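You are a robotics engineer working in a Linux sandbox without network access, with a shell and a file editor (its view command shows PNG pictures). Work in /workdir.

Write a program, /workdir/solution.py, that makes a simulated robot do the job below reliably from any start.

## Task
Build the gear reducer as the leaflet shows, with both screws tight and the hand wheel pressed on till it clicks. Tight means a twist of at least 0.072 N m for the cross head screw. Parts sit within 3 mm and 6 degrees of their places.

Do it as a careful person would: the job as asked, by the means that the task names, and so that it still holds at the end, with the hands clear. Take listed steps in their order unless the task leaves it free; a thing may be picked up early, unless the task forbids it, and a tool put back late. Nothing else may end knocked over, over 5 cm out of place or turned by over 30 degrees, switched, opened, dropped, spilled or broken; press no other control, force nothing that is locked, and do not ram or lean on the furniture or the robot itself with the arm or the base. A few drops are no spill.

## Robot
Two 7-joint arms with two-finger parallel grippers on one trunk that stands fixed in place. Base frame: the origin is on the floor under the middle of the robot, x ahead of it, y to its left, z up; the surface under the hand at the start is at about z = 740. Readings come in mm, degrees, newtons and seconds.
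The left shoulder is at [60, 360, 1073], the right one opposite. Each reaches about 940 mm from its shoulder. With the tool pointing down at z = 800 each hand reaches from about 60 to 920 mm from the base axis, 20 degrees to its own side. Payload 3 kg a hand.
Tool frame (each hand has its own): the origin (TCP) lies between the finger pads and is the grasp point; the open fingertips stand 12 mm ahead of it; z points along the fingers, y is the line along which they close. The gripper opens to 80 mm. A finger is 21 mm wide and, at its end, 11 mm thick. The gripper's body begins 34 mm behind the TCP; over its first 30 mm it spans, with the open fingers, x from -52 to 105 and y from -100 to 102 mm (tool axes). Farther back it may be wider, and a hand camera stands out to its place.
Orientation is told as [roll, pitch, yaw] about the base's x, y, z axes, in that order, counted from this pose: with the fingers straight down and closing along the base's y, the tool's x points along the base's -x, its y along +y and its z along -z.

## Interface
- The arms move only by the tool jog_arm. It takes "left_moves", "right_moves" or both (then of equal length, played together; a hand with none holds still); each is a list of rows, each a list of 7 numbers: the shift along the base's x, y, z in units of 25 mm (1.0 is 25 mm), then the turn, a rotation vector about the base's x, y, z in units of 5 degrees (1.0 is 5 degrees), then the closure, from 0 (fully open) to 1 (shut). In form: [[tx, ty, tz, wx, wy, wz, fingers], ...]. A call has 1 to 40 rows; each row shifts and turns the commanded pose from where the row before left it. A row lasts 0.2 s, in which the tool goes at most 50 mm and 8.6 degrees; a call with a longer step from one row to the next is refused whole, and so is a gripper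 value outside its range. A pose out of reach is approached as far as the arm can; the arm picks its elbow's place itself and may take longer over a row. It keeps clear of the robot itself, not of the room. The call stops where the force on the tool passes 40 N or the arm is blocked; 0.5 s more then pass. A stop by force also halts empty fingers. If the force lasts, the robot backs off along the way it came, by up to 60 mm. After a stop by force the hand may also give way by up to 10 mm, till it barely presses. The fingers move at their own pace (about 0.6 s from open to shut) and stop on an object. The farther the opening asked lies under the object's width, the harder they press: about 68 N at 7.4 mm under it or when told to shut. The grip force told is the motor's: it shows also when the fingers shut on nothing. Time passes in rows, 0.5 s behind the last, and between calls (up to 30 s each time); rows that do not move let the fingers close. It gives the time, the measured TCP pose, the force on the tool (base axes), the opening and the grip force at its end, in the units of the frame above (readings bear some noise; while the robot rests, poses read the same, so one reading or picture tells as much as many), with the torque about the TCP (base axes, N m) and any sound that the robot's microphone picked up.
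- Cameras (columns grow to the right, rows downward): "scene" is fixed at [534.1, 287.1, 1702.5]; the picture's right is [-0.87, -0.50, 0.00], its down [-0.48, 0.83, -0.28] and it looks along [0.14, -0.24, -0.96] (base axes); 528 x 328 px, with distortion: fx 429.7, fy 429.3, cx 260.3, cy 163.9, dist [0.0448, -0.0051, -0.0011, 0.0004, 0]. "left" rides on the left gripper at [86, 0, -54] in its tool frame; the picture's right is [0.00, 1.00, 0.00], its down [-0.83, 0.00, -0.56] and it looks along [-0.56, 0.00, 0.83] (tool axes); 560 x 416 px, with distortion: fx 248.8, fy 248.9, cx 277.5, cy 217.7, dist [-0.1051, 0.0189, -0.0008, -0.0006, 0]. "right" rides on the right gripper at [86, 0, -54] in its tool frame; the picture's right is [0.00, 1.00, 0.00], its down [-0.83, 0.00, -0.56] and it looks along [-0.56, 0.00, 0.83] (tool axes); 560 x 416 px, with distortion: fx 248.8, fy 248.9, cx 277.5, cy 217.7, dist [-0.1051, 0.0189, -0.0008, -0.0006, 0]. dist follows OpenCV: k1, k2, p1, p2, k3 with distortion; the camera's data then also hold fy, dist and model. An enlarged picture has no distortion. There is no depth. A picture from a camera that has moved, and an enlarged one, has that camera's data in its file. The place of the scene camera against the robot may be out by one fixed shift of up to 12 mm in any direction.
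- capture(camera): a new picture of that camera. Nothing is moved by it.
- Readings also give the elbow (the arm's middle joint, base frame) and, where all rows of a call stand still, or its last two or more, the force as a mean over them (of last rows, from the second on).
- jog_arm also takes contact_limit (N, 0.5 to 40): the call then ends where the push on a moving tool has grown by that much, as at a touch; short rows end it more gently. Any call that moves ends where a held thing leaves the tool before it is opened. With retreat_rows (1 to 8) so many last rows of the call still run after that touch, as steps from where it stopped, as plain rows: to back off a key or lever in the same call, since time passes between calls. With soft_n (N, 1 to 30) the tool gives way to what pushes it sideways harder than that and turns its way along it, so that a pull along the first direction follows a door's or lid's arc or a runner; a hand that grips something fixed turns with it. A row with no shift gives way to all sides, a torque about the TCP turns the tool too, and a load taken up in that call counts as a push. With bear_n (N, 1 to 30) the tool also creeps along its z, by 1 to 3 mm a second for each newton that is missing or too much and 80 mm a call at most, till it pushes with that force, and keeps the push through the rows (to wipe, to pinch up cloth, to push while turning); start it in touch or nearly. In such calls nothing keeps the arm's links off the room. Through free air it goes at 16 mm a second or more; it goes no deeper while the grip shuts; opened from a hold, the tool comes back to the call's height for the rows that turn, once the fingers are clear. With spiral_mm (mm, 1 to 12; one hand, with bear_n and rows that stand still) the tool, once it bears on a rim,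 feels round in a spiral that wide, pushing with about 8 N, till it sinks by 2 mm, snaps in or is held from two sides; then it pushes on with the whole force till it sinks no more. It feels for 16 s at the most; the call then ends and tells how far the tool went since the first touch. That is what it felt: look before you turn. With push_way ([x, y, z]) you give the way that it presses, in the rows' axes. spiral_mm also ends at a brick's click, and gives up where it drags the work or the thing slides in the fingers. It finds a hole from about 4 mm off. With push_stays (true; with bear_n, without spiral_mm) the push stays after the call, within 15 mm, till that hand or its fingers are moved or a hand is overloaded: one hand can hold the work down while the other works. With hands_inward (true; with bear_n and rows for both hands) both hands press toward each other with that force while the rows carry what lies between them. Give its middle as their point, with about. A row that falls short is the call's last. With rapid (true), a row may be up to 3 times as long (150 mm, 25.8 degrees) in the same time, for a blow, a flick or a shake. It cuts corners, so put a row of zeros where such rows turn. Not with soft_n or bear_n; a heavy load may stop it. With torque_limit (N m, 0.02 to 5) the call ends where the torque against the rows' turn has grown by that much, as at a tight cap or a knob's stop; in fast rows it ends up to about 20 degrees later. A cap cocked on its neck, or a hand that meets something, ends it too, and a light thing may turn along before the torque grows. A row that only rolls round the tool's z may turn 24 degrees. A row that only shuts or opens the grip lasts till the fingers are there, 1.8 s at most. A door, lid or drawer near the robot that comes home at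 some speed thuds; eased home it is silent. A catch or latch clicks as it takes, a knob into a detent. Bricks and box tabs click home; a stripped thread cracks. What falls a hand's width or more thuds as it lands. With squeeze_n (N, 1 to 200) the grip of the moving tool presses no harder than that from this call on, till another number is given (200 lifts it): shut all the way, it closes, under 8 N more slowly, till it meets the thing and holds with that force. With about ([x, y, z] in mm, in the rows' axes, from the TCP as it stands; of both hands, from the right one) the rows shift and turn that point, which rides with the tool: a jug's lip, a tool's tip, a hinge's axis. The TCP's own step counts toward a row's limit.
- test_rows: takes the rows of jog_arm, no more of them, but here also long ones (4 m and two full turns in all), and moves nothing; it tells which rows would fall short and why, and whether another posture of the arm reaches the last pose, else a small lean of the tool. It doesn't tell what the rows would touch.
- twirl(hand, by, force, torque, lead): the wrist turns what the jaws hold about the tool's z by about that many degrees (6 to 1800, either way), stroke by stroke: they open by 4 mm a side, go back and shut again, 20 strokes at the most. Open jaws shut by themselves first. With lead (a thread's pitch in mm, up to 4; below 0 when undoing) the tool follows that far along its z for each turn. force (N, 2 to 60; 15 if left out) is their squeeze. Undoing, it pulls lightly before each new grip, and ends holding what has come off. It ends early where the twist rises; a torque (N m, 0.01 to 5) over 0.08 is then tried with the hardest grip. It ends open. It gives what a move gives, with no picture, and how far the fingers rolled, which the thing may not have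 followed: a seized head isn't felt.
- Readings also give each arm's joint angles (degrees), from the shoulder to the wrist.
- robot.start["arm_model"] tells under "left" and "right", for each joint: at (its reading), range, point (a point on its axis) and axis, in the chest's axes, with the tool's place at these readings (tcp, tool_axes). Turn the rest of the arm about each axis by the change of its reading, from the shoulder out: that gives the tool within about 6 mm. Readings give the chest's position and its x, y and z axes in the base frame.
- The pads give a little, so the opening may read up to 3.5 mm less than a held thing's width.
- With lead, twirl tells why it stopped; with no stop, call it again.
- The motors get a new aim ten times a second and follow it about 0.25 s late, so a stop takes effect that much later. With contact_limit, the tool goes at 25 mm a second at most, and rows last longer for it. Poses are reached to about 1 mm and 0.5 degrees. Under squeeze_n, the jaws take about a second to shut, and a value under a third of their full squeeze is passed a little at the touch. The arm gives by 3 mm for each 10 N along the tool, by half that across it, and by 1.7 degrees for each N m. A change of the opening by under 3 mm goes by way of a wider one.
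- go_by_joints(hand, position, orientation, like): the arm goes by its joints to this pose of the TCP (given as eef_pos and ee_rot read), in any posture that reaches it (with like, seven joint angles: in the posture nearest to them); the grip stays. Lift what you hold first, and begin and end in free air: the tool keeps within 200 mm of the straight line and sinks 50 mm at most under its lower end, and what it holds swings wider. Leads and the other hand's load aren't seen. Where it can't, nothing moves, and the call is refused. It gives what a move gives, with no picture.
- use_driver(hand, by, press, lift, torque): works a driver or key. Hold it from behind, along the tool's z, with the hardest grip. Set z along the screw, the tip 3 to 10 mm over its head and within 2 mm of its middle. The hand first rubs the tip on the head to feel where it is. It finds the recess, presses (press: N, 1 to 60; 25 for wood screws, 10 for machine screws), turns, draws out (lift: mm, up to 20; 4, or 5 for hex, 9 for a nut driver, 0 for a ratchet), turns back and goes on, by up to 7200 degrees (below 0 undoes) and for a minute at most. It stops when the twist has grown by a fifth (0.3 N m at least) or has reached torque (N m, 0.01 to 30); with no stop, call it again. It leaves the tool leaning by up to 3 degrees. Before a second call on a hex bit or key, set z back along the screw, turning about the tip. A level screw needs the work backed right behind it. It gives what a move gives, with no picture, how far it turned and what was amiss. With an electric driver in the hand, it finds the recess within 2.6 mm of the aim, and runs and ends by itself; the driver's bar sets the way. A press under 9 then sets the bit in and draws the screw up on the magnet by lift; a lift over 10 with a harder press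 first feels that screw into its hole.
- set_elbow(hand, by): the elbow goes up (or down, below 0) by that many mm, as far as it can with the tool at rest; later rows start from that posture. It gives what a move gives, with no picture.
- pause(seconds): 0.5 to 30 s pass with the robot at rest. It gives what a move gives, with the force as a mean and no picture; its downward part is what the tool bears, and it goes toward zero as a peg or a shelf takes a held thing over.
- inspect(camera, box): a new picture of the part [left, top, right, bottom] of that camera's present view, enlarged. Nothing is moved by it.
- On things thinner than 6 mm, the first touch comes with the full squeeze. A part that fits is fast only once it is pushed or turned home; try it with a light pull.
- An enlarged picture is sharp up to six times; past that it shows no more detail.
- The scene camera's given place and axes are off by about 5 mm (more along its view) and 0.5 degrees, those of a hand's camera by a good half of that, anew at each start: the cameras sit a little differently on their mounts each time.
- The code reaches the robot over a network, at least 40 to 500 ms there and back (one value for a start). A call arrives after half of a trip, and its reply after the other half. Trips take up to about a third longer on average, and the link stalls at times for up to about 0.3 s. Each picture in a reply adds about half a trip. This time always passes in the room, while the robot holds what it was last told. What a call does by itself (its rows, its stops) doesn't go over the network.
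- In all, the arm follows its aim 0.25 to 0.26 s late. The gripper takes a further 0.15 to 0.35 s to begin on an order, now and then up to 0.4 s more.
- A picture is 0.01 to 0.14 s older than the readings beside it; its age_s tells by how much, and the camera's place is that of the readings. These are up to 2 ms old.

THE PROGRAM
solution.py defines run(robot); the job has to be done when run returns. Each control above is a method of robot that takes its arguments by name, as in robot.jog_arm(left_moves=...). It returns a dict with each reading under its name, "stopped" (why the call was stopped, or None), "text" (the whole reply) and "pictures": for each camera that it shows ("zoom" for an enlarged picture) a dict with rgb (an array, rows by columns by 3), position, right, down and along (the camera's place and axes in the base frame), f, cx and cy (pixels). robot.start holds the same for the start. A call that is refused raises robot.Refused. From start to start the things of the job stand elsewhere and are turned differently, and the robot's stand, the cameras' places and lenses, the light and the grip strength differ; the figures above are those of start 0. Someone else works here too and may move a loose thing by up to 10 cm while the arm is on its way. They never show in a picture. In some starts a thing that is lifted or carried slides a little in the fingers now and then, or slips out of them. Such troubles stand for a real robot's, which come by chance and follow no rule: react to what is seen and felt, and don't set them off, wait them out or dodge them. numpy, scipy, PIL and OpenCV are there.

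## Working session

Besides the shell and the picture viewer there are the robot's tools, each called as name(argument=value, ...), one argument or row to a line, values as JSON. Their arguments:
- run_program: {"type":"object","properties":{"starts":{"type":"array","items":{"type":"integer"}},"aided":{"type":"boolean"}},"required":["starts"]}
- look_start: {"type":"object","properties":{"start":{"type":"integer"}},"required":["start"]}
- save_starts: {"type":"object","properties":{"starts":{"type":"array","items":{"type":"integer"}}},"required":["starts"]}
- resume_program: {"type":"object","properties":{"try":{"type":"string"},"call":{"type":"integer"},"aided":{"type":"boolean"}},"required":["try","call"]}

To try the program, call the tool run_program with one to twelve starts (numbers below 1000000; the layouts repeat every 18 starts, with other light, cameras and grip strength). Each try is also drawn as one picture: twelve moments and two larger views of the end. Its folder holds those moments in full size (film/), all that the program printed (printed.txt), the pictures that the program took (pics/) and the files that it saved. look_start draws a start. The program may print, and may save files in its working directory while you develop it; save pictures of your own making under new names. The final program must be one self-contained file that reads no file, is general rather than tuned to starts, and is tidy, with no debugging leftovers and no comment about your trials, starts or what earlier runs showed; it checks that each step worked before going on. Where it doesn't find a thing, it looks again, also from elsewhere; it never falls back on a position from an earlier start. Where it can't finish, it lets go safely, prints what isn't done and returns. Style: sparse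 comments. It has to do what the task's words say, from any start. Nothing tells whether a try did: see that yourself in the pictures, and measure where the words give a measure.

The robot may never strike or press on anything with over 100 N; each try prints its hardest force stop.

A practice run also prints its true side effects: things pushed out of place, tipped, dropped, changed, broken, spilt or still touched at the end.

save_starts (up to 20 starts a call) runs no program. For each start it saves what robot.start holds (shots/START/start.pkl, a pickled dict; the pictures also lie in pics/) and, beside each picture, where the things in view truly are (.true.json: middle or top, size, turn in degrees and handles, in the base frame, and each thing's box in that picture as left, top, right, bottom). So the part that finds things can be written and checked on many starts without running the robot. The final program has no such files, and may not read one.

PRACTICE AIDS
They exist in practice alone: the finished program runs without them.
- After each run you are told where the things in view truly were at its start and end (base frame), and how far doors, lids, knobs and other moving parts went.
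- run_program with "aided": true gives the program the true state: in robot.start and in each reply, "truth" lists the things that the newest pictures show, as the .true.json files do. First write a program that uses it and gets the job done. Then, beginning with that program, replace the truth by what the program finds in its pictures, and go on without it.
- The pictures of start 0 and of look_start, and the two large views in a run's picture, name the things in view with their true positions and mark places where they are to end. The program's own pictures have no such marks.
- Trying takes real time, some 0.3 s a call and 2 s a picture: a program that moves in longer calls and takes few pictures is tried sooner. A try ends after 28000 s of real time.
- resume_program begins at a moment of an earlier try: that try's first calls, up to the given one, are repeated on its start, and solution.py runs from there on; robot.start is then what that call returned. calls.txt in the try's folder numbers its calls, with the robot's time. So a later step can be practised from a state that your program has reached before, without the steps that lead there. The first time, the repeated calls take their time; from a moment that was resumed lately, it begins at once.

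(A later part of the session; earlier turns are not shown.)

```bash
cd /workdir && cat src/c_arm.py src/d_cell.py
```

```text
class Trouble(Exception):
    """A step did not go as it should."""


def tool_turn(yaw, pitch=0.0, roll=0.0):
    return Rotation.from_euler("xyz", [roll, pitch, yaw], degrees=True).as_matrix() @ DOWNWARD


def tool_heading(pose):
    return np.degrees(np.arctan2(-pose[..., 1, 0] - pose[..., 0, 1], pose[..., 1, 1] - pose[..., 0, 0]))


def tool_lean(pose):
    """The rotation vector that follows a tool's heading."""
    lean = np.array([pose[1, 2], -pose[0, 2], 0])
    return lean * np.degrees(np.arctan2(norm(lean), -pose[2, 2])) / max(norm(lean), 1e-9)


def wrist_clear(pose):
    return pose[..., 2, 3] - WRIST * pose[..., 2, 2] > TABLE + 112


class Arm:
    def __init__(self, robot, name):
        self.robot, self.name, self.side = robot, name, 1 if name == "left" else -1
        self.shoulder = np.array([60.0, 360.0 * self.side, 1073.0])
        self.reply = robot.start
        self.lens = robot.start["pictures"][name]
        self.pose, self.samples = self.measured(), 1
        self.closure = 0.0
        self.mount = MOUNT
        self.heard = ""
        self.part = self.hold = self.grip = None
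        self.tries = 0

    def reading(self, what):
        return np.array(self.reply[f"{self.name}_{what}"], float)

    def measured(self):
        roll, pitch, yaw = self.reading("ee_rot")
        return frame(self.reading("eef_pos"), tool_turn(yaw, pitch, roll))

    @property
    def opening(self):
        return float(self.reading("opening"))

    @property
    def loaded(self):
        return self.part is not None and self.opening > self.grip.width / 2

    def bearing(self, pose):
        return np.degrees(np.arctan2(pose[..., 1, 3] - self.shoulder[1], pose[..., 0, 3] - self.shoulder[0]))

    def twist(self, pose):
        """About what the last joint would read at that pose."""
        return wrap(self.side * (tool_heading(pose) - self.bearing(pose)) + 45) - 45

    def spare_reach(self, pose):
        axis = pose[..., :3, 2]
        wrist = pose[..., :3, 3] - WRIST * axis - self.shoulder
        along = (wrist * axis).sum(-1)
        return 719 - np.hypot(np.sqrt((wrist ** 2).sum(-1) - along ** 2) - 88, along)

    def strain(self, pose):
        """How awkward poses are for the arm; without end for those that it can't take."""
        spare, wound = self.spare_reach(pose), np.abs(self.twist(pose) + 47)
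        possible = (np.minimum(spare, self.spare_reach(raised(pose, 70))) > 3) & (wound < 147) & wrist_clear(pose)
        return np.where(possible, np.maximum(0, 20 - spare) / 5 + np.maximum(0, wound - 100) / 30, np.inf)

    def take_reply(self, reply, goal=None):
        """Readings are noisy, so the told pose is kept and drawn slowly toward them while they agree."""
        self.reply = reply
        self.heard += str(reply.get("heard") or "")
        measured = self.measured()
        if goal is not None and not reply["stopped"]:
            off = difference(measured, goal)
            load = norm(self.reading("force"))
            if norm(off[:3]) < 4 + 2.5 / self.samples + 0.35 * load and norm(off[3:]) < 1.5 + 0.1 * load:
                if load < 2 and norm(difference(goal, self.pose)) > 3:
                    self.samples = min(self.samples + 1, 8)
                    goal = nudged(goal, off / self.samples)
                self.pose = goal
                return True
        self.pose, self.samples = measured, 1
        return False

    def follow(self, poses, **options):
        """Runs through the poses, one a row; tells whether the last was reached."""
        for first in range(0, len(poses), 40):
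            chain = [self.pose, *poses[first:first + 40]]
            rows = [[*map(float, difference(b, a) / [25, 25, 25, 5, 5, 5]), float(self.closure)]
                    for a, b in zip(chain, chain[1:])]
            if not self.take_reply(self.robot.jog_arm(**{f"{self.name}_moves": rows}, **options), chain[-1]):
                return False
        return True

    def line(self, start, goal, pace=35.0, ease=True):
        """Poses along a straight line; the wrist turns the way that its range allows."""
        yaw_a, lean_a, lean_b = tool_heading(start), tool_lean(start), tool_lean(goal)
        swing = self.side * (self.twist(goal) - self.twist(start)) + self.bearing(goal) - self.bearing(start)
        shift = goal[:3, 3] - start[:3, 3]
        rows = max(norm(shift) / pace, (abs(swing) + norm(lean_b - lean_a)) / min(7.5, pace / 2))
        speed = np.ones(max(1, int(np.ceil(rows))))
        if ease and rows > 0.6:
            speed = np.r_[0.4, speed, 0.4]
        return [frame(start[:3, 3] + s * shift, rot(lean_a + s * (lean_b - lean_a)) @ tool_turn(yaw_a + s * swing))
                for s in np.cumsum(speed) / speed.sum()]

    def move(self, *goals, pace=35.0, **options):
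        poses = [self.pose]
        for goal in goals:
            poses += self.line(poses[-1], goal, pace, ease="contact_limit" not in options)
        return self.follow(poses[1:], **options)

    def go(self, *goals, pace=35.0):
        """A move through free air."""
        before = [self.pose, *goals][-2]
        arrived = self.move(*goals, pace=pace)
        if not (arrived or self.reply["stopped"]) and norm(difference(self.pose, goals[-1])) < 15:
            arrived = self.move(goals[-1], pace=pace)
        if self.part is not None and not self.loaded:
            raise Trouble(f"the {self.part.kind.name} slipped out of the fingers")
        if norm(self.reading("force")) > 4.5 and norm(self.rest()) > 4.5:
            self.follow(self.line(self.pose, before, 8)[:4])
            raise Trouble(f"the {self.name} hand met something")
        if not arrived:
            raise Trouble(f"the {self.name} hand did not get where it was sent")

    def rest(self, rows=3):
        self.follow([self.pose] * rows)
        return self.reading("force")

    def touch(self, depth, force, pace):
        """Goes straight down by that much at the most; tells whether something was met."""
        goal = raised(self.pose, -depth)
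        if self.move(goal, pace=pace, contact_limit=force):
            return False
        self.pose = raised(goal, self.pose[2, 3] - goal[2, 3])
        return True

    def bear(self, force, rows=8, wiggle=0.0, spiral=0):
        """Presses straight down with that force and gives way to the sides; the held part may be wiggled."""
        part = self.pose @ inv(self.hold)
        turns = wiggle * np.sin(np.arange(1, rows + 1) * 4 * np.pi / rows)
        self.follow([part @ frame(turn=turn) @ self.hold for turn in turns], bear_n=force, push_way=[0, 0, -1],
                    **{"spiral_mm": spiral} if spiral else {"soft_n": 1})
        self.take_reply(self.reply)
        if not self.loaded:
            raise Trouble(f"the {self.part.kind.name} slipped out of the fingers")
        return self.reading("force")[2]

    def open_to(self, width):
        self.closure = float(np.clip(1 - width / 80, 0, 1))
        for _ in range(3):
            self.follow([self.pose] * 3)
            if self.opening > width - 2:
                break

    def shut(self, force):
        self.closure = 1.0
        self.follow([self.pose] * 6, squeeze_n=force)

    def swivel(self, angle, step, **options):
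        """Turns the hand about the upright through its TCP."""
        turns = np.linspace(0, angle, int(abs(angle) / step) + 2)[1:]
        return self.follow([nudged(self.pose, np.array([0, 0, 0, 0, 0, turn])) for turn in turns], **options)

    def look(self, point=None, size=None, pose=None):
        """A picture of this hand's camera; enlarged so that size mm round the point fill it."""
        camera = (self.pose if pose is None else pose) @ self.mount
        if point is None:
            return View(self.robot.capture(camera=self.name)["pictures"][self.name], camera)
        lens = self.lens
        x, y, depth = carry(inv(camera), point)
        squared = (x * x + y * y) / depth ** 2
        scale = lens["f"] / depth * (1 + lens["dist"][0] * squared + lens["dist"][1] * squared ** 2)
        full = np.array(lens["rgb"].shape[1::-1])
        half = np.clip(size * scale / full[1], 1 / 6.5, 1) * full / 2
        middle = np.clip([lens["cx"] + scale * x, lens["cy"] + scale * y], half, full - half)
        box = [int(v) for v in np.rint(np.r_[middle - half, middle + half])]
        return View(self.robot.inspect(camera=self.name, box=box)["pictures"]["zoom"], camera)

    def calibrate(self):
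        """Finds how the camera sits on the hand from a picture of the fingers."""
        self.open_to(48)
        self.rest(6)
        view, edges = self.look([0, 0, -8], 75, np.eye(4)), finger_edges(48)
        guesses = [frame(self.mount[:3, 2] * depth) for depth in range(-18, 19, 3)]
        found = fit([view], edges, search(view, edges, guesses, 8, level=False)[0][1], [5, 5, 5, 0.2, 0.2, 0.2])
        note("calibrate", self.name, found.support, difference(found.pose, np.eye(4)), view=view, items=[(edges, found.pose)])
        if found.support > 0.75:
            self.mount = inv(found.pose) @ self.mount
        return found.support > 0.75


# ---------------------------------------------------------------- the work place

WORK_AREA = np.array([[540.0, -564.0], [1100.0, 660.0]])
GRID = np.stack(np.meshgrid(*[np.arange(low, high, 4.0) for low, high in WORK_AREA.T], indexing="ij"), -1)


class Cell:
    """What is known of the table, and how the hands get about on it."""

    def __init__(self, robot):
        self.arms = [Arm(robot, "left"), Arm(robot, "right")]
        self.base, self.holder = Part(BASE), Part(HOLDER)
        bushes = [Part(BUSH, seat=Seat(x, PLATE - 9, 9)) for x in AXLES]
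        shafts = [Part(kind, frame([slot, 0, 4]), self.holder, Seat(x, FLANGE_TOP - 12, 12))
                  for kind, slot, x in zip((INPUT_SHAFT, SHORT_SHAFT, SHORT_SHAFT), HOLDER_SLOTS, AXLES)]
        keyed = range(0, 360, 60)
        double = Part(DOUBLE_GEAR, seat=Seat(AXLES[1], FLANGE_TOP, 48, keyed, shafts[1]))
        spacer = Part(SPACER, seat=Seat(AXLES[2], FLANGE_TOP, 48, drop=3))
        pinion = Part(PINION, seat=Seat(AXLES[0], FLANGE_TOP, 66, keyed, shafts[0], (double, (26, 0.5), (14, 0))))
        output = Part(OUTPUT_GEAR, seat=Seat(AXLES[2], FLANGE_TOP + SPACER.height, 35, keyed, shafts[2],
                                             (double, (14, 0), (26, 0.5))))
        bridge = Part(BRIDGE, seat=Seat(0, POST_TOP, 29, [0]))
        screws = [Part(SCREW, frame([slot, 0, 9]), self.holder, Seat(x, POST_TOP - 1, 9, drop=1.5))
                  for slot, x in zip(HOLDER_SLOTS[3:], POSTS)]
        wheel = Part(WHEEL, seat=Seat(AXLES[0], FLANGE_TOP + 52, 14))
        self.kit = [*bushes, *shafts, spacer, double, pinion, output, bridge, *screws, wheel]
        self.parts = [self.base, self.holder, *sorted(self.kit, key=lambda part: -part.kind.size)]
        self.floor_plan = np.zeros(GRID.shape[:2], int)
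        self.clutter = np.zeros((0, 3))

    def every(self, kind):
        return [part for part in self.parts if part.kind is kind]

    def holding(self, part):
        return next((arm for arm in self.arms if arm.part is part), None)

    def group(self, host, without=()):
        """The part with all that rides on it, as one shape."""
        riders = [(part.kind.shape, part.local) for part in self.parts if part.host is host and part not in without]
        return Group([(host.kind.shape, np.eye(4)), *riders]) if riders else host.kind.shape

    def others(self, point, radius, without=()):
        return [part for part in self.parts if part.known and part not in without
                and norm((part.middle - point)[:2]) < radius + part.kind.size / 2]

    def cloud(self, point, radius, without=()):
        clouds = [carry(part.pose, part.kind.cloud) for part in self.others(point, radius, without)]
        cloud = np.concatenate([self.clutter, *clouds])
        return cloud[np.hypot(*(cloud - point)[:, :2].T) < radius]

    def scene(self, arm, point, without=()):
        """What may hide things near the point from that hand's camera."""
        near = [(part.kind.shape, part.pose) for part in self.others(point, 60, without)]
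        held = [(arm.part.kind.shape, arm.pose @ inv(arm.hold))] if arm.loaded else []
        return [(Hand(arm.opening), arm.pose), *held, *near]

    def park(self, arm):
        goal = frame([430, 450 * arm.side, 960], tool_turn(0))
        if norm(difference(goal, arm.pose)[:3]) > 20:
            self.fly(arm, goal)

    def travel(self, arm, goal):
        self.park(self.arms[self.arms[0] is arm])
        self.fly(arm, goal)

    def fly(self, arm, goal):
        """Up, across at the lowest height that clears everything, and down."""
        boxes = hand_boxes(max(arm.opening, 80 * (1 - arm.closure)))
        if arm.loaded:
            load = carry(inv(arm.hold), arm.part.kind.cloud)
            boxes = np.concatenate([boxes, [[load.min(0), load.max(0)]]])
        start = arm.pose
        way = difference(goal, start)
        cloud = self.cloud(start[:3, 3] + way[:3] / 2, norm(way[:2]) / 2 + 170)
        floor = TABLE + (42 if norm(way[:2]) > 25 or norm(way[3:]) > 20 else 0)
        best = (-np.inf, [])
        for height in min(start[2, 3], goal[2, 3]) + np.arange(0, 170, 10):
            ends = [raised(pose, max(0, height - pose[2, 3])) for pose in (start, goal)]
            path = [ends[0], *arm.line(*ends, pace=12, ease=False)]
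            room = min(min(clearance(pose, boxes, cloud), lowest(pose, boxes) - floor + 12) for pose in path)
            if room > best[0] + 1:
                best = (room, ends)
            if room > 12:
                break
        if best[0] < 1:
            raise Trouble(f"there is no free way for the {arm.name} hand")
        stops = [start, *best[1], goal]
        arm.go(*[b for a, b in zip(stops, stops[1:]) if norm(difference(a, b)) > 0.01])

    @staticmethod
    def crowding(tool, opening, cloud, target):
        """How awkward a pose of the hand is for the room round it and for the camera's view of the target."""
        boxes = hand_boxes(opening)
        floor = lowest(tool, boxes)
        cloud = cloud[cloud[:, 2] > floor - 0.8]
        gap = clearance(tool, boxes, cloud) if floor > TABLE else 0
        if gap < 1.5 or any(clearance(raised(tool, lift), boxes, cloud, 1.5) < 1.5 for lift in (12, 28)):
            return np.inf
        way = carry(tool, MOUNT[:3, 3]) + 20 * UP - target
        along = (cloud - target) @ way / norm(way)
        aside = np.square(cloud[along > 14] - target).sum(1) - along[along > 14] ** 2
        return 20 / gap + (15 - np.sqrt(np.abs(aside).min(initial=225))) / 4

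    def plan(self, part, rough=False, arms=None, pose=None, foresee=False):
        """A good (cost, arm, hold, grip) for taking the part to its seat, or roughly, only to set it down.
        With foresee, the gear train is counted as if it stood already."""
        kind, arms, pose = part.kind, arms or self.arms, part.pose if pose is None else pose
        seat = raised(self.base.pose @ part.seat.local, part.seat.drop)
        train = [carry(self.base.pose @ other.seat.local, other.kind.cloud) for other in self.kit[:self.kit.index(part)]]
        here = np.concatenate([self.cloud(carry(pose, kind.middle), 200, [part]), *train * foresee])
        there = self.cloud(seat[:3, 3], 200, [part])
        grips, penalties, pitches, styles = hold_styles(kind, rough)
        spins, misfits = map(np.array, zip(*kind.spins.items()))
        tools = pose @ np.array([frame(turn=spin) for spin in spins])[:, None] @ styles
        leans = np.abs(np.degrees(np.arcsin(np.clip(tools[..., 2, :2], -1, 1))))
        costs = penalties + misfits[:, None] + part.doubt(tools) + leans[..., 1] / 2 + leans[..., 1] ** 2 / 40
        costs += np.maximum(leans[..., 0], abs(pitches) * (not rough)) / 3
        costs[lowest(tools, hand_boxes(20)) < TABLE + 0.1] = np.inf
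        costs = np.array([costs + arm.strain(tools) + abs(arm.twist(tools) - arm.twist(arm.pose)) / 200
                          for arm in arms])

        @functools.cache
        def crowding_there(style, spin):
            goal = seat @ frame(turn=spin) @ styles[style]
            return self.crowding(goal, grips[style].width + 6, there, carry(seat, kind.middle)) + part.doubt(goal)

        @functools.cache
        def arrivals(arm, style, spins):
            goals = seat @ np.array([frame(turn=spin) for spin in spins]) @ styles[style]
            ends = [strain + (strain < np.inf and crowding_there(style, spin))
                    for strain, spin in zip(arm.strain(goals), spins)]
            return np.array(ends), arm.twist(goals)

        best = (np.inf, None, None, None)
        for number, turn, style in zip(*np.unravel_index(np.argsort(costs, axis=None), costs.shape)):
            cost, arm, spin, tool = costs[number, turn, style], arms[number], spins[turn], tools[turn, style]
            if cost + 2.6 >= 0.8 * best[0]:
                break
            if rough:
                cost += 1.3
            else:
                ends, twists = arrivals(arm, style, tuple(sorted((spin + turn) % 360 for turn in part.seat.turns)))
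                cost += (ends + abs(twists - arm.twist(tool)) / 200).min()
            if cost + 1.3 < best[0]:
                cost += self.crowding(tool, grips[style].width + 10, here, carry(pose, grips[style].point))
                if cost < best[0]:
                    best = (cost, arm, frame(turn=spin) @ styles[style], grips[style])
        return best

    def awkwardness(self, arm, part, hold, grip, goals):
        """What it costs the hand to bring the part, held so, to each of these poses."""
        cloud, tools = self.cloud(goals[0][:3, 3], 200, [part]), np.array(goals) @ hold
        costs = arm.strain(tools) + abs(arm.twist(tools) - arm.twist(arm.pose)) / 200 + part.doubt(tools)
        for i in np.flatnonzero(costs < np.inf):
            costs[i] += self.crowding(tools[i], grip.width + 6, cloud, carry(goals[i], part.kind.middle))
        return costs

    def landings(self, arm, part, hold, grip, near):
        """Some (cost, pose) for the part, held so, on free places of the table and as upright as can be."""
        kind, yaw = part.kind, yaw_of(self.base.pose)
        things = cKDTree(np.r_[self.cloud(near, 2000, [part])[:, :2], GRID[self.floor_plan <= 0]])
        base = cKDTree(carry(self.base.pose, BASE.cloud)[:, :2])

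        def cramped(points):
            room = things.query(points[..., :2])[0].min(-1)
            spare = np.minimum(room, base.query(points[..., :2])[0].min(-1) - 50)
            return np.where(room > 8, np.maximum(0, 70 - spare) ** 2 / 150, np.inf)

        points = GRID[::5, ::5].reshape(-1, 2)
        penalty = (cramped(points[:, None] + polar(np.linspace(-1, 1, 7) * kind.radius, yaw))
                   + np.abs(points[:, 0] - 660) / 14 + np.linalg.norm(points - near[:2], axis=1) / 80
                   + np.maximum(0, np.linalg.norm(points - arm.shoulder[:2], axis=1) - 720) / 5)
        spots = []
        for i in np.argsort(penalty)[:400]:
            if len(spots) < 10 and all(norm(points[i] - points[other]) > 50 for other in spots):
                spots.append(i)
        headings = np.arange(-45, 46, 15) if kind is BRIDGE else np.arange(0, 360, 15)
        releases, found = sorted(zip(*release_poses(kind, hold, grip)), key=lambda entry: entry[0])[:12], []
        for i in spots:
            spot, best = frame([*points[i], TABLE], yaw), (np.inf, None)
            for cost, pose in releases:
                if cost + penalty[i] + 2 >= best[0]:
                    break
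                goals = np.array([spot @ frame(turn=heading) @ pose for heading in headings])
                costs = cost + penalty[i] + self.awkwardness(arm, part, hold, grip, goals)
                costs += cramped(np.array([carry(goal, kind.cloud[::len(kind.cloud) // 40]) for goal in goals])) / 2
                # A lying part whose top points away could not be taken from that side.
                costs += 12 * np.maximum(0, goals[:, :2, 2] @ polar(1, arm.bearing(spot)))
                costs += (kind is BRIDGE) * abs(headings) / 10
                best = min(best, (costs.min(), goals[np.argmin(costs)]), key=lambda entry: entry[0])
            found += [best] * int(best[0] < np.inf)
        return sorted(found, key=lambda entry: entry[0])


def lying(kind, turns):
    """The poses of a part that touches level ground at the origin when it is turned so."""
    poses = np.tile(np.eye(4), (len(turns), 1, 1))
    poses[:, :3, :3] = turns
    poses[:, :3, 3] = -np.c_[(turns @ kind.middle)[:, :2], (turns[:, 2] @ kind.cloud.T).min(1)]
    return poses


def settled(kind, pose, upright=7):
    """A part's pose without the small errors that resting on the table rules out."""
    turn = pose[:3, :3]
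    if carry(pose, kind.cloud)[:, 2].min() > TABLE + 3:
        return pose
    if lean_of(pose) < upright:
        turn = rot([0, 0, yaw_of(pose)])
    elif kind is not BRIDGE:
        turn = turn @ rot([0, 0, wrap(np.degrees(np.arctan2(pose[2, 1], pose[2, 0])), 360 / len(kind.spins))])
    return shifted(lying(kind, turn[None])[0], [*carry(pose, kind.middle)[:2], TABLE])


def release_poses(kind, hold, grip):
    """Costs and poses for letting a part, held so, go on level ground; it is to come to rest upright if it can."""
    tilts, lean = np.arange(0, 181, 3), tool_lean(hold)
    rests = kind.rests[np.abs(tilts[:, None] - kind.rests).argmin(1)]
    poses = lying(kind, rot(-np.outer(tilts, lean / max(norm(lean), 1e-9))))
    tools = raised(poses @ hold, TABLE)
    free = (abs(tilts - rests) <= 24) & (lowest(tools, hand_boxes(grip.width + 6)) > TABLE + 0.1) & wrist_clear(tools)
    return (abs(tilts - rests) / 2 + (rests - kind.rests[0]) / 1.5)[free], poses[free]


@functools.cache
def hold_styles(kind, rough):
    """Ways to hold a part, but for the spin about its axis: grips, penalties, pitches and tool poses in the
    part's frame. Rough ones only serve to set it down, and are the worse the less upright they can do so."""
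    bridge, stands = kind is BRIDGE, 0 in kind.rests
    rolls = [0] if not rough else range(-24, 25, 2) if bridge else range(-12, 13, 6)
    offsets = [0] if not bridge else range(-80, 81, 20) if rough else (0, 18, -18, 36, -36)
    steepest = 176 if rough else 56 if stands else 80
    pitches = range(-40, 49, 8) if bridge else range(-steepest, steepest + 1, 8)
    found = []
    for grip in kind.grips[:1] if stands and not rough else kind.grips:
        depths = sorted({grip.ahead, *[depth for depth in (6, 7.5, 9, 10.5) if depth > grip.ahead]})
        sides = [0] if bridge else (0, 3, -3, 6, -6)
        for pitch, roll, offset, ahead, side in itertools.product(pitches, rolls, offsets, depths, sides):
            contact = ahead + grip.width / 2 * np.sin(np.radians(abs(roll)))
            if (roll and (side or contact > 12.5 or abs(pitch) > 50)) or (side and not pitch):
                continue
            penalty = abs(offset) / 8 + abs(side) / 3 + (ahead - grip.ahead) / 3 + 3 * max(0, contact - 9.8)
            penalty += 6 * (grip is not kind.grips[0])
            turn = rot([roll, 0, 0]) @ tool_turn(0, pitch)
            tool = frame(grip.point + [offset, 0, 0] - turn @ [side, 0, ahead], turn)
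            if rough:
                penalty += release_poses(kind, tool, grip)[0].min(initial=np.inf) * 0.75
            if penalty < np.inf and clearance(tool, hand_boxes(grip.width + 5), kind.cloud, 0.5) == 0.5:
                found.append((grip, penalty, pitch, tool))
    grips, *columns = zip(*found)
    return grips, *map(np.array, columns)
```

```bash
cd /workdir && cat src/e_find.py
```

```text
# ---------------------------------------------------------------- finding things

LOOKOUTS = [(arm, frame([x, y, z], tool_turn(0, pitch))) for arm, x, y, z, pitch in (
    (1, 690, -20, 1020, 3), (1, 700, -300, 1010, 3), (0, 700, 320, 1010, 3), (0, 720, 130, 990, 10),
    (0, 620, 450, 1000, 0), (1, 600, -100, 960, 0), (0, 600, 160, 960, 0), (1, 750, -120, 980, 16))]


def silhouette(view, points, grow=0):
    mask = np.zeros(view.rgb.shape[:2], np.uint8)
    cv2.fillConvexPoly(mask, cv2.convexHull(np.rint(view.project(points)).astype(np.int32)), 1)
    return ndimage.maximum_filter(mask, 2 * grow + 1) > 0


class Overview:
    """A wide picture of the table, with each pixel's colour told against the bare table's."""

    def __init__(self, arm):
        self.view = view = arm.look()
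        pixels = view.pixels
        self.places = places = view.ground(pixels, TABLE)[..., :2]
        self.valid = ((places > WORK_AREA[0]) & (places < WORK_AREA[1])).all(-1) & view.shows(pixels)
        for box in Hand(arm.opening).boxes:
            self.valid &= ~silhouette(view, carry(arm.pose, box[CORNERS, [0, 1, 2]]), 5)
        if arm.loaded:
            self.valid &= ~silhouette(view, carry(arm.pose @ inv(arm.hold), arm.part.kind.cloud), 12)
        tone = np.log(view.tone)
        u, v = np.moveaxis(2 * pixels / view.size - 1, -1, 0)
        terms = np.stack([u ** i * v ** j for i in range(5) for j in range(5 - i)], -1)
        table = np.median(tone[self.valid], 0)
        for limit in (0.25, 0.15, 0.1, 0.07, 0.07):
            bare = self.valid & (np.abs(tone - table).max(-1) < limit)
            table = terms @ np.linalg.lstsq(terms[bare][::7], tone[bare][::7], rcond=0.02)[0]
        self.colour = (tone - table) @ np.array([[1, 1, 1], [3, -3, 0], [0, -3, 3]]).T / 3
        self.bare = (np.abs(self.colour - [-0.1, 0, 0]) < [0.2, 0.03, 0.03]).all(-1)

    def covered(self, parts, grow):
        masks = [silhouette(self.view, carry(part.pose, part.kind.cloud), grow) for part in parts if part.known]
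        return np.any([np.zeros_like(self.valid), *masks], 0)

    def like(self, kind):
        light, *tint = COLOURS[kind]
        spread = 0.025 + 0.3 * norm(tint)
        return (np.abs(self.colour - COLOURS[kind]) < [0.14 + 0.15 * abs(light) + spread, spread, spread]).all(-1)

    def blobs(self, kind, riders, taken):
        """Patches with the colours and about the size of an upright part, as (misfit, middle, heading)."""
        view, found = self.view, []
        mask = np.any([*map(self.like, {kind, *riders})], 0) & ~self.bare & self.valid & ~taken
        labels, _ = ndimage.label(ndimage.gaussian_filter(mask.astype(float), 1 + min(kind.radius, 28) / 14) > 0.4)
        large = np.flatnonzero(np.bincount(labels.ravel()) > kind.size ** 2 / 50)
        for label in np.setdiff1d(large, [0, *labels[ndimage.binary_dilation(~self.valid, iterations=2)]]):
            blob = ndimage.binary_fill_holes(labels == label)
            points = view.ground(np.argwhere(blob)[:, ::-1], TABLE + kind.seen_at)
            middle, (length, width), heading = cv2.minAreaRect(points[:, :2].astype(np.float32))
            heading += 90 * (width > length)
            model = silhouette(view, carry(frame([*middle, TABLE], heading), kind.cloud))
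            ring = ndimage.maximum_filter(blob, 15) & ~ndimage.maximum_filter(blob, 9) & ~taken
            misfit = abs(np.log(blob.sum() / max(model.sum(), 1))) + 1.5 * np.mean(~(self.bare & self.valid)[ring])
            if misfit < 1.3:
                found.append((misfit, middle, heading))
        return sorted(found)

    def suspects(self, cell, part):
        """Where a stray part may lie: patches of its colour, or that hide table that used to be bare."""
        kind, cells = part.kind, np.rint((self.places - WORK_AREA[0]) / 4).astype(int)
        was_bare = cell.floor_plan[tuple(np.moveaxis(np.clip(cells, 0, np.array(GRID.shape[:2]) - 1), -1, 0))] > 0
        like = self.like(kind) & ~self.covered([other for other in cell.parts if other is not cell.base], 1)
        mask = (like | (was_bare & ~self.covered(cell.parts, 4))) & ~self.bare & self.valid
        labels, count = ndimage.label(ndimage.gaussian_filter(mask.astype(float), 1.2) > 0.45)
        found = []
        for blob in (labels == label for label in range(1, count + 1)):
            point = self.view.ground(np.argwhere(blob).mean(0)[::-1], TABLE + min(kind.radius, kind.height) / 2)
            size = blob.sum() / silhouette(self.view, kind.cloud - kind.middle + point).sum()
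            misfit = (abs(np.log(size)) + 1.5 * np.mean(~like[blob]) + np.mean(~was_bare[blob])
                      + norm((point - part.last_seen[:3, 3])[:2]) / 400)
            note("suspect", kind.name, misfit, size, np.mean(like[blob]), np.mean(was_bare[blob]), point) if misfit < 4 else 0
            found += [(misfit, point)] * int(misfit < 2.7)
        return [point for _, point in sorted(found, key=lambda entry: entry[0])[:3]]


def overturned(kind):
    return frame(2 * kind.middle, rot([180, 0, 0]))


def guess_poses(kind, views, point, top, scene):
    """Rough poses, best first, for a part near the point and no higher than on top. Each is found in one
    view and ranged in the other; edges of the known things of the scene don't count."""
    explained = [np.concatenate([np.zeros((0, 3)), *[carry(pose, outline(view, shape, pose, scene)[0])
                                                     for shape, pose in scene]]) for view in views]
    scale = views[0].scale(point)
    maps = [unexplained(view, max(0.8, 0.7 * kind.grain * scale), known, scale) for view, known in zip(views, explained)]
    levels = np.arange(TABLE + 6, top + 12, 30) + min(kind.radius, kind.height) / 2
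    found = [(evidence, pose, i) for i in (0, 1) for level in levels
             for evidence, pose in sweep(views[i], kind, np.array([*point[:2], level]), 38, explained[i])]
    aside = np.cross(views[1].eye - views[0].eye, UP)
    aside = np.outer(np.arange(-2, 2.1, 0.5) * kind.grain, aside / norm(aside))
    guesses = []
    for evidence, pose, i in distinct(kind, found, 100):
        ray = views[i].eye - carry(pose, kind.middle)
        shifts = (np.outer(np.arange(-21, 22, 1.5), ray / ray[2])[:, None] + aside).reshape(-1, 3)
        score, pose = scan(views[1 - i], maps[1 - i], kind.sketch, [pose], shifts, ())[0]
        guesses.append((evidence * score, pose))
    return [pose for _, pose in distinct(kind, guesses, 14)]


def distinct(kind, entries, most):
    """The best of the (score, pose, ...) entries, without those whose pose is like a better one's."""
    marks, kept = np.full((1, 3, 3), np.inf), []
    for entry in sorted(entries, key=lambda entry: -entry[0]):
        mark = carry(entry[1], kind.middle + [[0, 0, 0], [0, 0, 15], [15 * (kind is BRIDGE), 0, 0]])
        if len(kept) < most and np.abs(mark - marks).max((1, 2)).min() > 4:
            marks = np.r_[marks, [mark]]
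            kept.append(entry)
    return kept


def make_out(kind, views, guesses, scene):
    """The best fit that grows from the guesses, if the pictures bear it out."""
    def merit(found):
        bulk = carry(found.pose, kind.bulk)
        buried = np.mean((bulk[:, 2] < TABLE - 2) | (bool(scene) and Group(scene).contains(bulk)))
        return (found.support - 0.3) * found.count ** 0.25 if buried < 0.4 else -np.inf

    def refined(pose, shape, reach):
        # The views don't quite agree, so each of them has its own say as well.
        pose = fit(views, shape, pose, [4, 4, 4, 10, 10, 10], scene, reach, kind.middle).pose @ frame(kind.middle)
        fits = [fit([view], shape, pose @ frame(-kind.middle), [3, 3, 3, 2, 2, 2], scene, 1.5, kind.middle)
                for view in views]
        step = sum(difference(found.pose @ frame(kind.middle), pose) for found in fits) / 4
        count = sum(found.count for found in fits)
        support = sum(found.support * found.count for found in fits) / max(count, 1)
        return Fit(nudged(pose, step) @ frame(-kind.middle), support, count)

    fits = []
    for pose in guesses:
        rough = fit(views, kind.sketch, pose, [4, 4, 4, 12, 12, 12], scene, 2 * kind.grain, kind.middle)
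        pose = search(views[0], kind.shape, [rough.pose @ frame(turn=turn) for turn in kind.turns], 1.5)[0][1]
        fits.append(refined(pose, kind.shape, 2.0))
    best = max(fits, key=merit)
    if kind is SHORT_SHAFT:
        both = [best, refined(best.pose @ overturned(kind), kind.shape, 2.0)]
        best = max(both, key=lambda found: found.support + 0.2 * found.pose[2, 2])
        note("ends", [(round(float(f.support), 3), round(lean_of(f.pose))) for f in both])
    if kind is SPACER and best.pose[:3, 2] @ [-0.3, 0, 1] < 0:
        best.pose = best.pose @ overturned(kind)
    note("made out", kind.name, [(i, round(float(f.support), 2), f.count, round(lean_of(f.pose))) for i, f in sorted(enumerate(fits), key=lambda e: -merit(e[1]))[:4]])
    return best if best.support > 0.62 and merit(best) > 0 else None


class Eyes:
    """Finds the parts and measures how they stand."""

    def __init__(self, cell):
        self.cell = cell

    def overview(self, arm, pose, astray=None):
        """Looks over the table from that pose, and takes stock of what stands upright on it."""
        cell = self.cell
        for other in cell.arms:
            if other.pose[2, 3] < 900:
                other.go(raised(other.pose, 915 - other.pose[2, 3]), pace=20)
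        if arm.part is None:
            arm.closure = 0.0
        cell.travel(arm, pose)
        over = Overview(arm)
        for part in cell.parts:
            if part.known and part.host is None and part.kind in COLOURS:
                shown = over.covered([part], 0) & over.valid
                if shown.sum() > 40 and over.bare[shown].mean() > 0.6:
                    part.forget()
            if part.local is None and part is not astray and not cell.holding(part):
                riders = [other.kind for other in cell.parts if other.host is part and part is cell.base]
                for misfit, middle, heading in over.blobs(part.kind, riders, over.covered(cell.parts, 3))[:3]:
                    if self.identify(arm, part, middle, heading):
                        break
            if part.kind is BRIDGE and part.known and part.last_seen is None and not cell.every(REST):
                cell.parts += [Part(REST, raised(part.pose, -14))] * int(part.pose[2, 3] > TABLE + 7)
        self.chart(over)
        return over

    def survey(self, needed, least=1):
        """Looks from one place after another till the needed parts are found."""
        for count, (index, pose) in enumerate(LOOKOUTS, 1):
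            arm = self.cell.arms[index]
            self.overview(arm, pose)
            for part in needed:
                if part.local is None and part.last_seen is not None and part.seat is None:
                    self.identify(arm, part, part.last_seen[:2, 3], yaw_of(part.last_seen))
            if count >= least and all(part.known for part in needed):
                return

    def find(self, part):
        """Makes sure that the base and the part are known."""
        cell = self.cell
        for thing in (cell.base, part.host, part):
            if thing is not None and not thing.known and not cell.holding(thing):
                if thing.seat is None or thing.last_seen is None:
                    self.survey([thing])
                if not thing.known and (thing.seat is None or not self.seek(thing)):
                    raise Trouble(f"the {thing.kind.name} is nowhere to be seen")

    def seek(self, part):
        """Looks for a part that may lie anyhow: where it was lost, on the base, and then all over the table."""
        cell, tried = self.cell, []
        if part.last_seen is None:
            part.last_seen = cell.base.pose
        last = part.last_seen[:3, 3]
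        above = frame([np.clip(last[0] - 20, 520, 710), np.clip(last[1], -450, 520), 960], tool_turn(0))
        lookouts = [(int(last[1] < 0), above), *sorted(LOOKOUTS, key=lambda entry: norm(entry[1][:3, 3] - last))]
        for count, (index, pose) in enumerate(lookouts):
            points = self.overview(cell.arms[index], pose, part).suspects(cell, part)
            host = {1: cell.base, 3: cell.holder}.get(count)
            if host and host.known:
                places = [last, *carry(host.pose, np.outer([-81, -27, 27, 81], [1, 0, 0]))]
                points += sorted(places, key=lambda place: norm(place - last))
            for point in points:
                if all(norm((point - other)[:2]) > 20 for other in tried):
                    tried.append(point)
                    if self.examine(part, point):
                        return True
        return False

    def examine(self, part, point):
        """Looks from two sides for a part that lies anyhow near the point; tells whether it is there."""
        cell, kind, views = self.cell, part.kind, []
        point = np.array([*point[:2], TABLE + 15])
        arm = max(cell.arms, key=lambda arm: min(arm.spare_reach(frame(point, DOWNWARD)), 40) + arm.pose[0, 3] / 20)
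        for side in (-60, 60):
            poses = np.array([frame([*point[:2], 920], arm.bearing(frame(point))) @ frame([-back, side, 0], DOWNWARD)
                              for back in np.arange(kind.size / 2 - 45, 110, 20)])
            if arm.strain(poses).min() == np.inf:
                return False
            arm.closure = 0.0
            cell.travel(arm, poses[np.argmin(arm.strain(poses))])
            views.append(arm.look(point, kind.size + 85))
        scene = [(other.kind.shape, other.pose) for other in cell.others(point, 60 + kind.size / 2, [part])]
        top = cell.cloud(point, 30 + kind.size / 4, [part])[:, 2].max(initial=TABLE)
        seat = cell.base.pose @ part.seat.local
        hunches = [raised(seat, height) for height in np.arange(-3, part.seat.entry, 1.5)
                   if norm((seat[:3, 3] - point)[:2]) < 40]
        guesses = [search(view, kind.sketch, hunches, 2, scene)[0][1] for view in views if hunches]
        found = make_out(kind, views, guesses + guess_poses(kind, views, point, top, scene), scene)
        keep_examine(cell, kind, views, point, top, found, scene, hunches)
        if found:
            part.pose = settled(kind, found.pose)
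        return part.known

    def identify(self, arm, part, middle, heading):
        """Tells by an enlarged picture whether the part stands at that place."""
        kind = part.kind
        turns = heading + np.add.outer([0, 180], [-4, -2, 0, 2, 4]).ravel() if kind.period == 360 else kind.turns
        levels = (0, 14) if kind is BRIDGE else [0]
        poses = [frame([*middle, TABLE + level], turn) for level in levels for turn in turns]
        centre = carry(poses[0], kind.middle)
        view = arm.look(centre, kind.size + 30)
        shape, scene = self.cell.group(part), self.cell.scene(arm, centre, [part])
        score, pose = search(view, shape, poses, 6 + kind.size / 10, scene, grain=1.0)[0]
        found = fit([view], shape, pose, [5, 5, 1, 0.2, 0.2, 4], scene, 2.5, kind.middle)
        note("identify", kind.name, score, found.support, found.pose[:3, 3], yaw_of(found.pose), view=view, items=[(shape, found.pose)], scene=scene)
        if found.support > 0.5 and score > 0.2:
            part.pose = frame([*found.pose[:2, 3], pose[2, 3]], yaw_of(found.pose))
        return part.known

    def chart(self, over):
        """Whatever else hides the table is an obstacle; a wide one, like the leaflet, only slopes in front."""
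        cell, view = self.cell, over.view
        pixels = view.project(np.dstack([GRID, np.full(GRID.shape[:2], TABLE)]))
        islands, _ = ndimage.label(ndimage.binary_opening(over.bare & over.valid, iterations=2))
        table = (np.bincount(islands.ravel()) > 2500)[islands] & (islands > 0)
        other = ndimage.binary_opening(~table & ~over.covered(cell.parts, 6), iterations=2)
        bare, other = (view.shows(pixels) & (view.sample(pixels, (mask & over.valid).astype(np.float32)) > 0.9)
                       for mask in (~other, other))
        cell.floor_plan[other & (cell.floor_plan == 0)] = -1
        cell.floor_plan[bare] = 1
        nearest = ndimage.distance_transform_edt(cell.floor_plan == 0, return_distances=False, return_indices=True)
        blocked = cell.floor_plan[tuple(nearest)] < 0
        labels, _ = ndimage.label(blocked)
        wide = (np.bincount(labels.ravel()) > 1500)[labels]
        depth = np.where(wide, *(ndimage.distance_transform_edt(blocked, (4, aside)) for aside in (24, 4)))
        edge = blocked & (depth < 130)
        cell.clutter = np.c_[GRID[edge], TABLE + 2 + 1.8 * depth[edge]]

    def locate(self, arm, part):
        """Looks closely at a part that lies about where it is believed to, and corrects its pose."""
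        kind, cell = part.kind, self.cell
        view = arm.look(part.middle, min(kind.size, 150) + 14)
        scene = cell.scene(arm, part.middle, [part])
        score, pose = search(view, kind.shape, [part.pose @ frame(turn=turn) for turn in kind.turns], 10, scene)[0]
        tilt = 0.2 if lean_of(pose) < 2 else 2
        found = fit([view], kind.shape, pose, [5, 5, 0.3, tilt, tilt, 4], scene, 1.5, kind.middle)
        if kind in GEARS and found.support > 0.3 and tilt < 1:
            found = self.clock(view, kind, found.pose, scene)
        note("locate", kind.name, score, found.support, difference(found.pose, part.pose), view=view, items=[(kind.shape, found.pose)], scene=scene)
        if found.support < 0.5:
            part.misses += 1
            (cell.holder if part.host is cell.holder and part.misses == 1 else part).forget()
            raise Trouble(f"the {kind.name} is not where it was")
        # The part's height is better known than the hand's.
        high = carry(found.pose, kind.middle)[2] - part.middle[2]
        arm.pose, part.pose = raised(arm.pose, -high), settled(kind, raised(found.pose, -high))

    @staticmethod
    def clock(view, kind, pose, scene):
        """A gear's teeth fit in many turns; its hexagonal socket tells which is the true one."""
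        top = frame(kind.height * UP)
        socket = search(view, SOCKET, [pose @ top @ frame(turn=turn) for turn in range(0, 60, 2)], 1, grain=0.2)[0][1]
        socket = fit([view], SOCKET, socket, [1, 1, 0.2, 0.2, 0.2, 4], (), 0.7).pose
        pose = pose @ frame(turn=yaw_of(inv(pose) @ socket))
        fits = [fit([view], kind.shape, pose @ frame(turn=turn), [5, 5, 0.3, 0.2, 0.2, 4], scene, 1.5, kind.middle)
                for turn in (0, 60, 120)]
        return max(fits, key=lambda found: found.support - abs(wrap(yaw_of(inv(pose) @ found.pose), 60)) / 30)

    def in_hand(self, arm, least=0.5):
        """Looks how the part sits in the fingers; tells whether it was made out that clearly."""
        kind, pose, pivot = arm.part.kind, inv(arm.hold), arm.grip.point
        view = arm.look(carry(pose, kind.middle), min(kind.size, 110) + 8, np.eye(4))
        near = self.cell.others(arm.pose[:3, 3], 40)
        scene = [(Hand(arm.opening), np.eye(4)), *[(part.kind.shape, inv(arm.pose) @ part.pose) for part in near]]

        def fitted(start, expect):
            return fit([view], kind.shape, start, [1.5, 0.5, 1.5, 3, 4, 3], scene, 1.5, pivot, expect)

        turned = [pose @ frame(turn=turn) for turn in (range(-6, 7, 2) if kind in GEARS else [0])]
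        score, guess = search(view, kind.shape, turned, 6, scene, level=False)[0]
        found = max((fitted(start, pose) for start in (pose, guess)), key=lambda found: found.support)
        if found.support < 0.7:
            swung = [nudged(pose @ frame(pivot), np.array([0, 0, slide, 0, turn, 0])) @ frame(-pivot)
                     for turn in range(-40, 41, 4) for slide in (0, 5)]
            fits = [fitted(guess, guess) for _, guess in search(view, kind.shape, swung, 7, scene, level=False)[:3]]
            found = max([found, *fits], key=lambda other: other.support + 0.1 * (other is found))
        note("in hand", kind.name, score, found.support, difference(found.pose @ frame(arm.grip.point), pose @ frame(arm.grip.point)), view=view, items=[(kind.shape, found.pose)], scene=scene)
        if found.support >= least:
            arm.hold = inv(found.pose)
        return found.support >= least

    def sight(self, arm, spot, without=(), size=100):
        """Measures the base near a spot of its own frame; gives the picture and the base's pose in it."""
        cell, base = self.cell, self.cell.base
        view = arm.look(carry(base.pose, spot), size)
        shape = cell.group(base, without)
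        scene = cell.scene(arm, carry(base.pose, spot), [base, *[part for part in cell.parts
                                                                 if part.host is base and part not in without]])
        score, pose = search(view, shape, [raised(base.pose, height) for height in (0, -3, 3)], 7, scene)[0]
        found = fit([view], shape, pose, [3, 3, 1, 0.3, 0.3, 1], scene, 1.5, expect=base.pose)
        note("base", score, found.support, difference(found.pose, base.pose), view=view, items=[(shape, found.pose)], scene=scene)
        if found.support < 0.45:
            base.forget()
            raise Trouble("the base is not where it was")
        level = frame(turn=yaw_of(found.pose))
        base.pose = shifted(level, carry(found.pose, spot) - carry(level, spot))
        return view, found.pose

    def gauge(self, arm, part, turns):
        """Measures how a built-in part is turned; it may be off by any of the turns."""
        kind = part.kind
        view = arm.look(part.middle, kind.size + 6)
        scene = self.cell.scene(arm, part.middle, [part])
        score, pose = search(view, kind.shape, [part.pose @ frame(turn=turn) for turn in turns], 2.5, scene, 0.4)[0]
        found = fit([view], kind.shape, pose, [2, 2, 1, 0.5, 0.5, 4], scene, 1.0, kind.middle)
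        note("gauge", kind.name, score, found.support, difference(found.pose, part.pose), yaw_of(found.pose), view=view, items=[(kind.shape, found.pose)], scene=scene)
        if found.support > 0.4:
            part.local = part.local @ frame(turn=difference(found.pose, part.pose)[5])

    def lift_of(self, arm, part, most):
        """How far a built-in part stands over its seat; None if it isn't there."""
        kind = part.kind
        view, base = self.sight(arm, carry(part.local, kind.middle), [part])
        seat, scene = base @ part.local, self.cell.scene(arm, part.middle, [part])
        score, pose = search(view, kind.shape, [raised(seat, h) for h in np.arange(0, most, 1.5)], 0.5, scene)[0]
        lift = pose[2, 3] - seat[2, 3]
        found = fit([view], kind.shape, pose, [0.15, 0.15, 3, 0.5, 0.5, 3], scene, 1.0, expect=raised(seat, lift))
        note("lift", kind.name, score, found.support, lift, difference(found.pose, seat), view=view, items=[(kind.shape, found.pose)], scene=scene)
        return found.pose[2, 3] - seat[2, 3] if found.support > 0.35 else None
```

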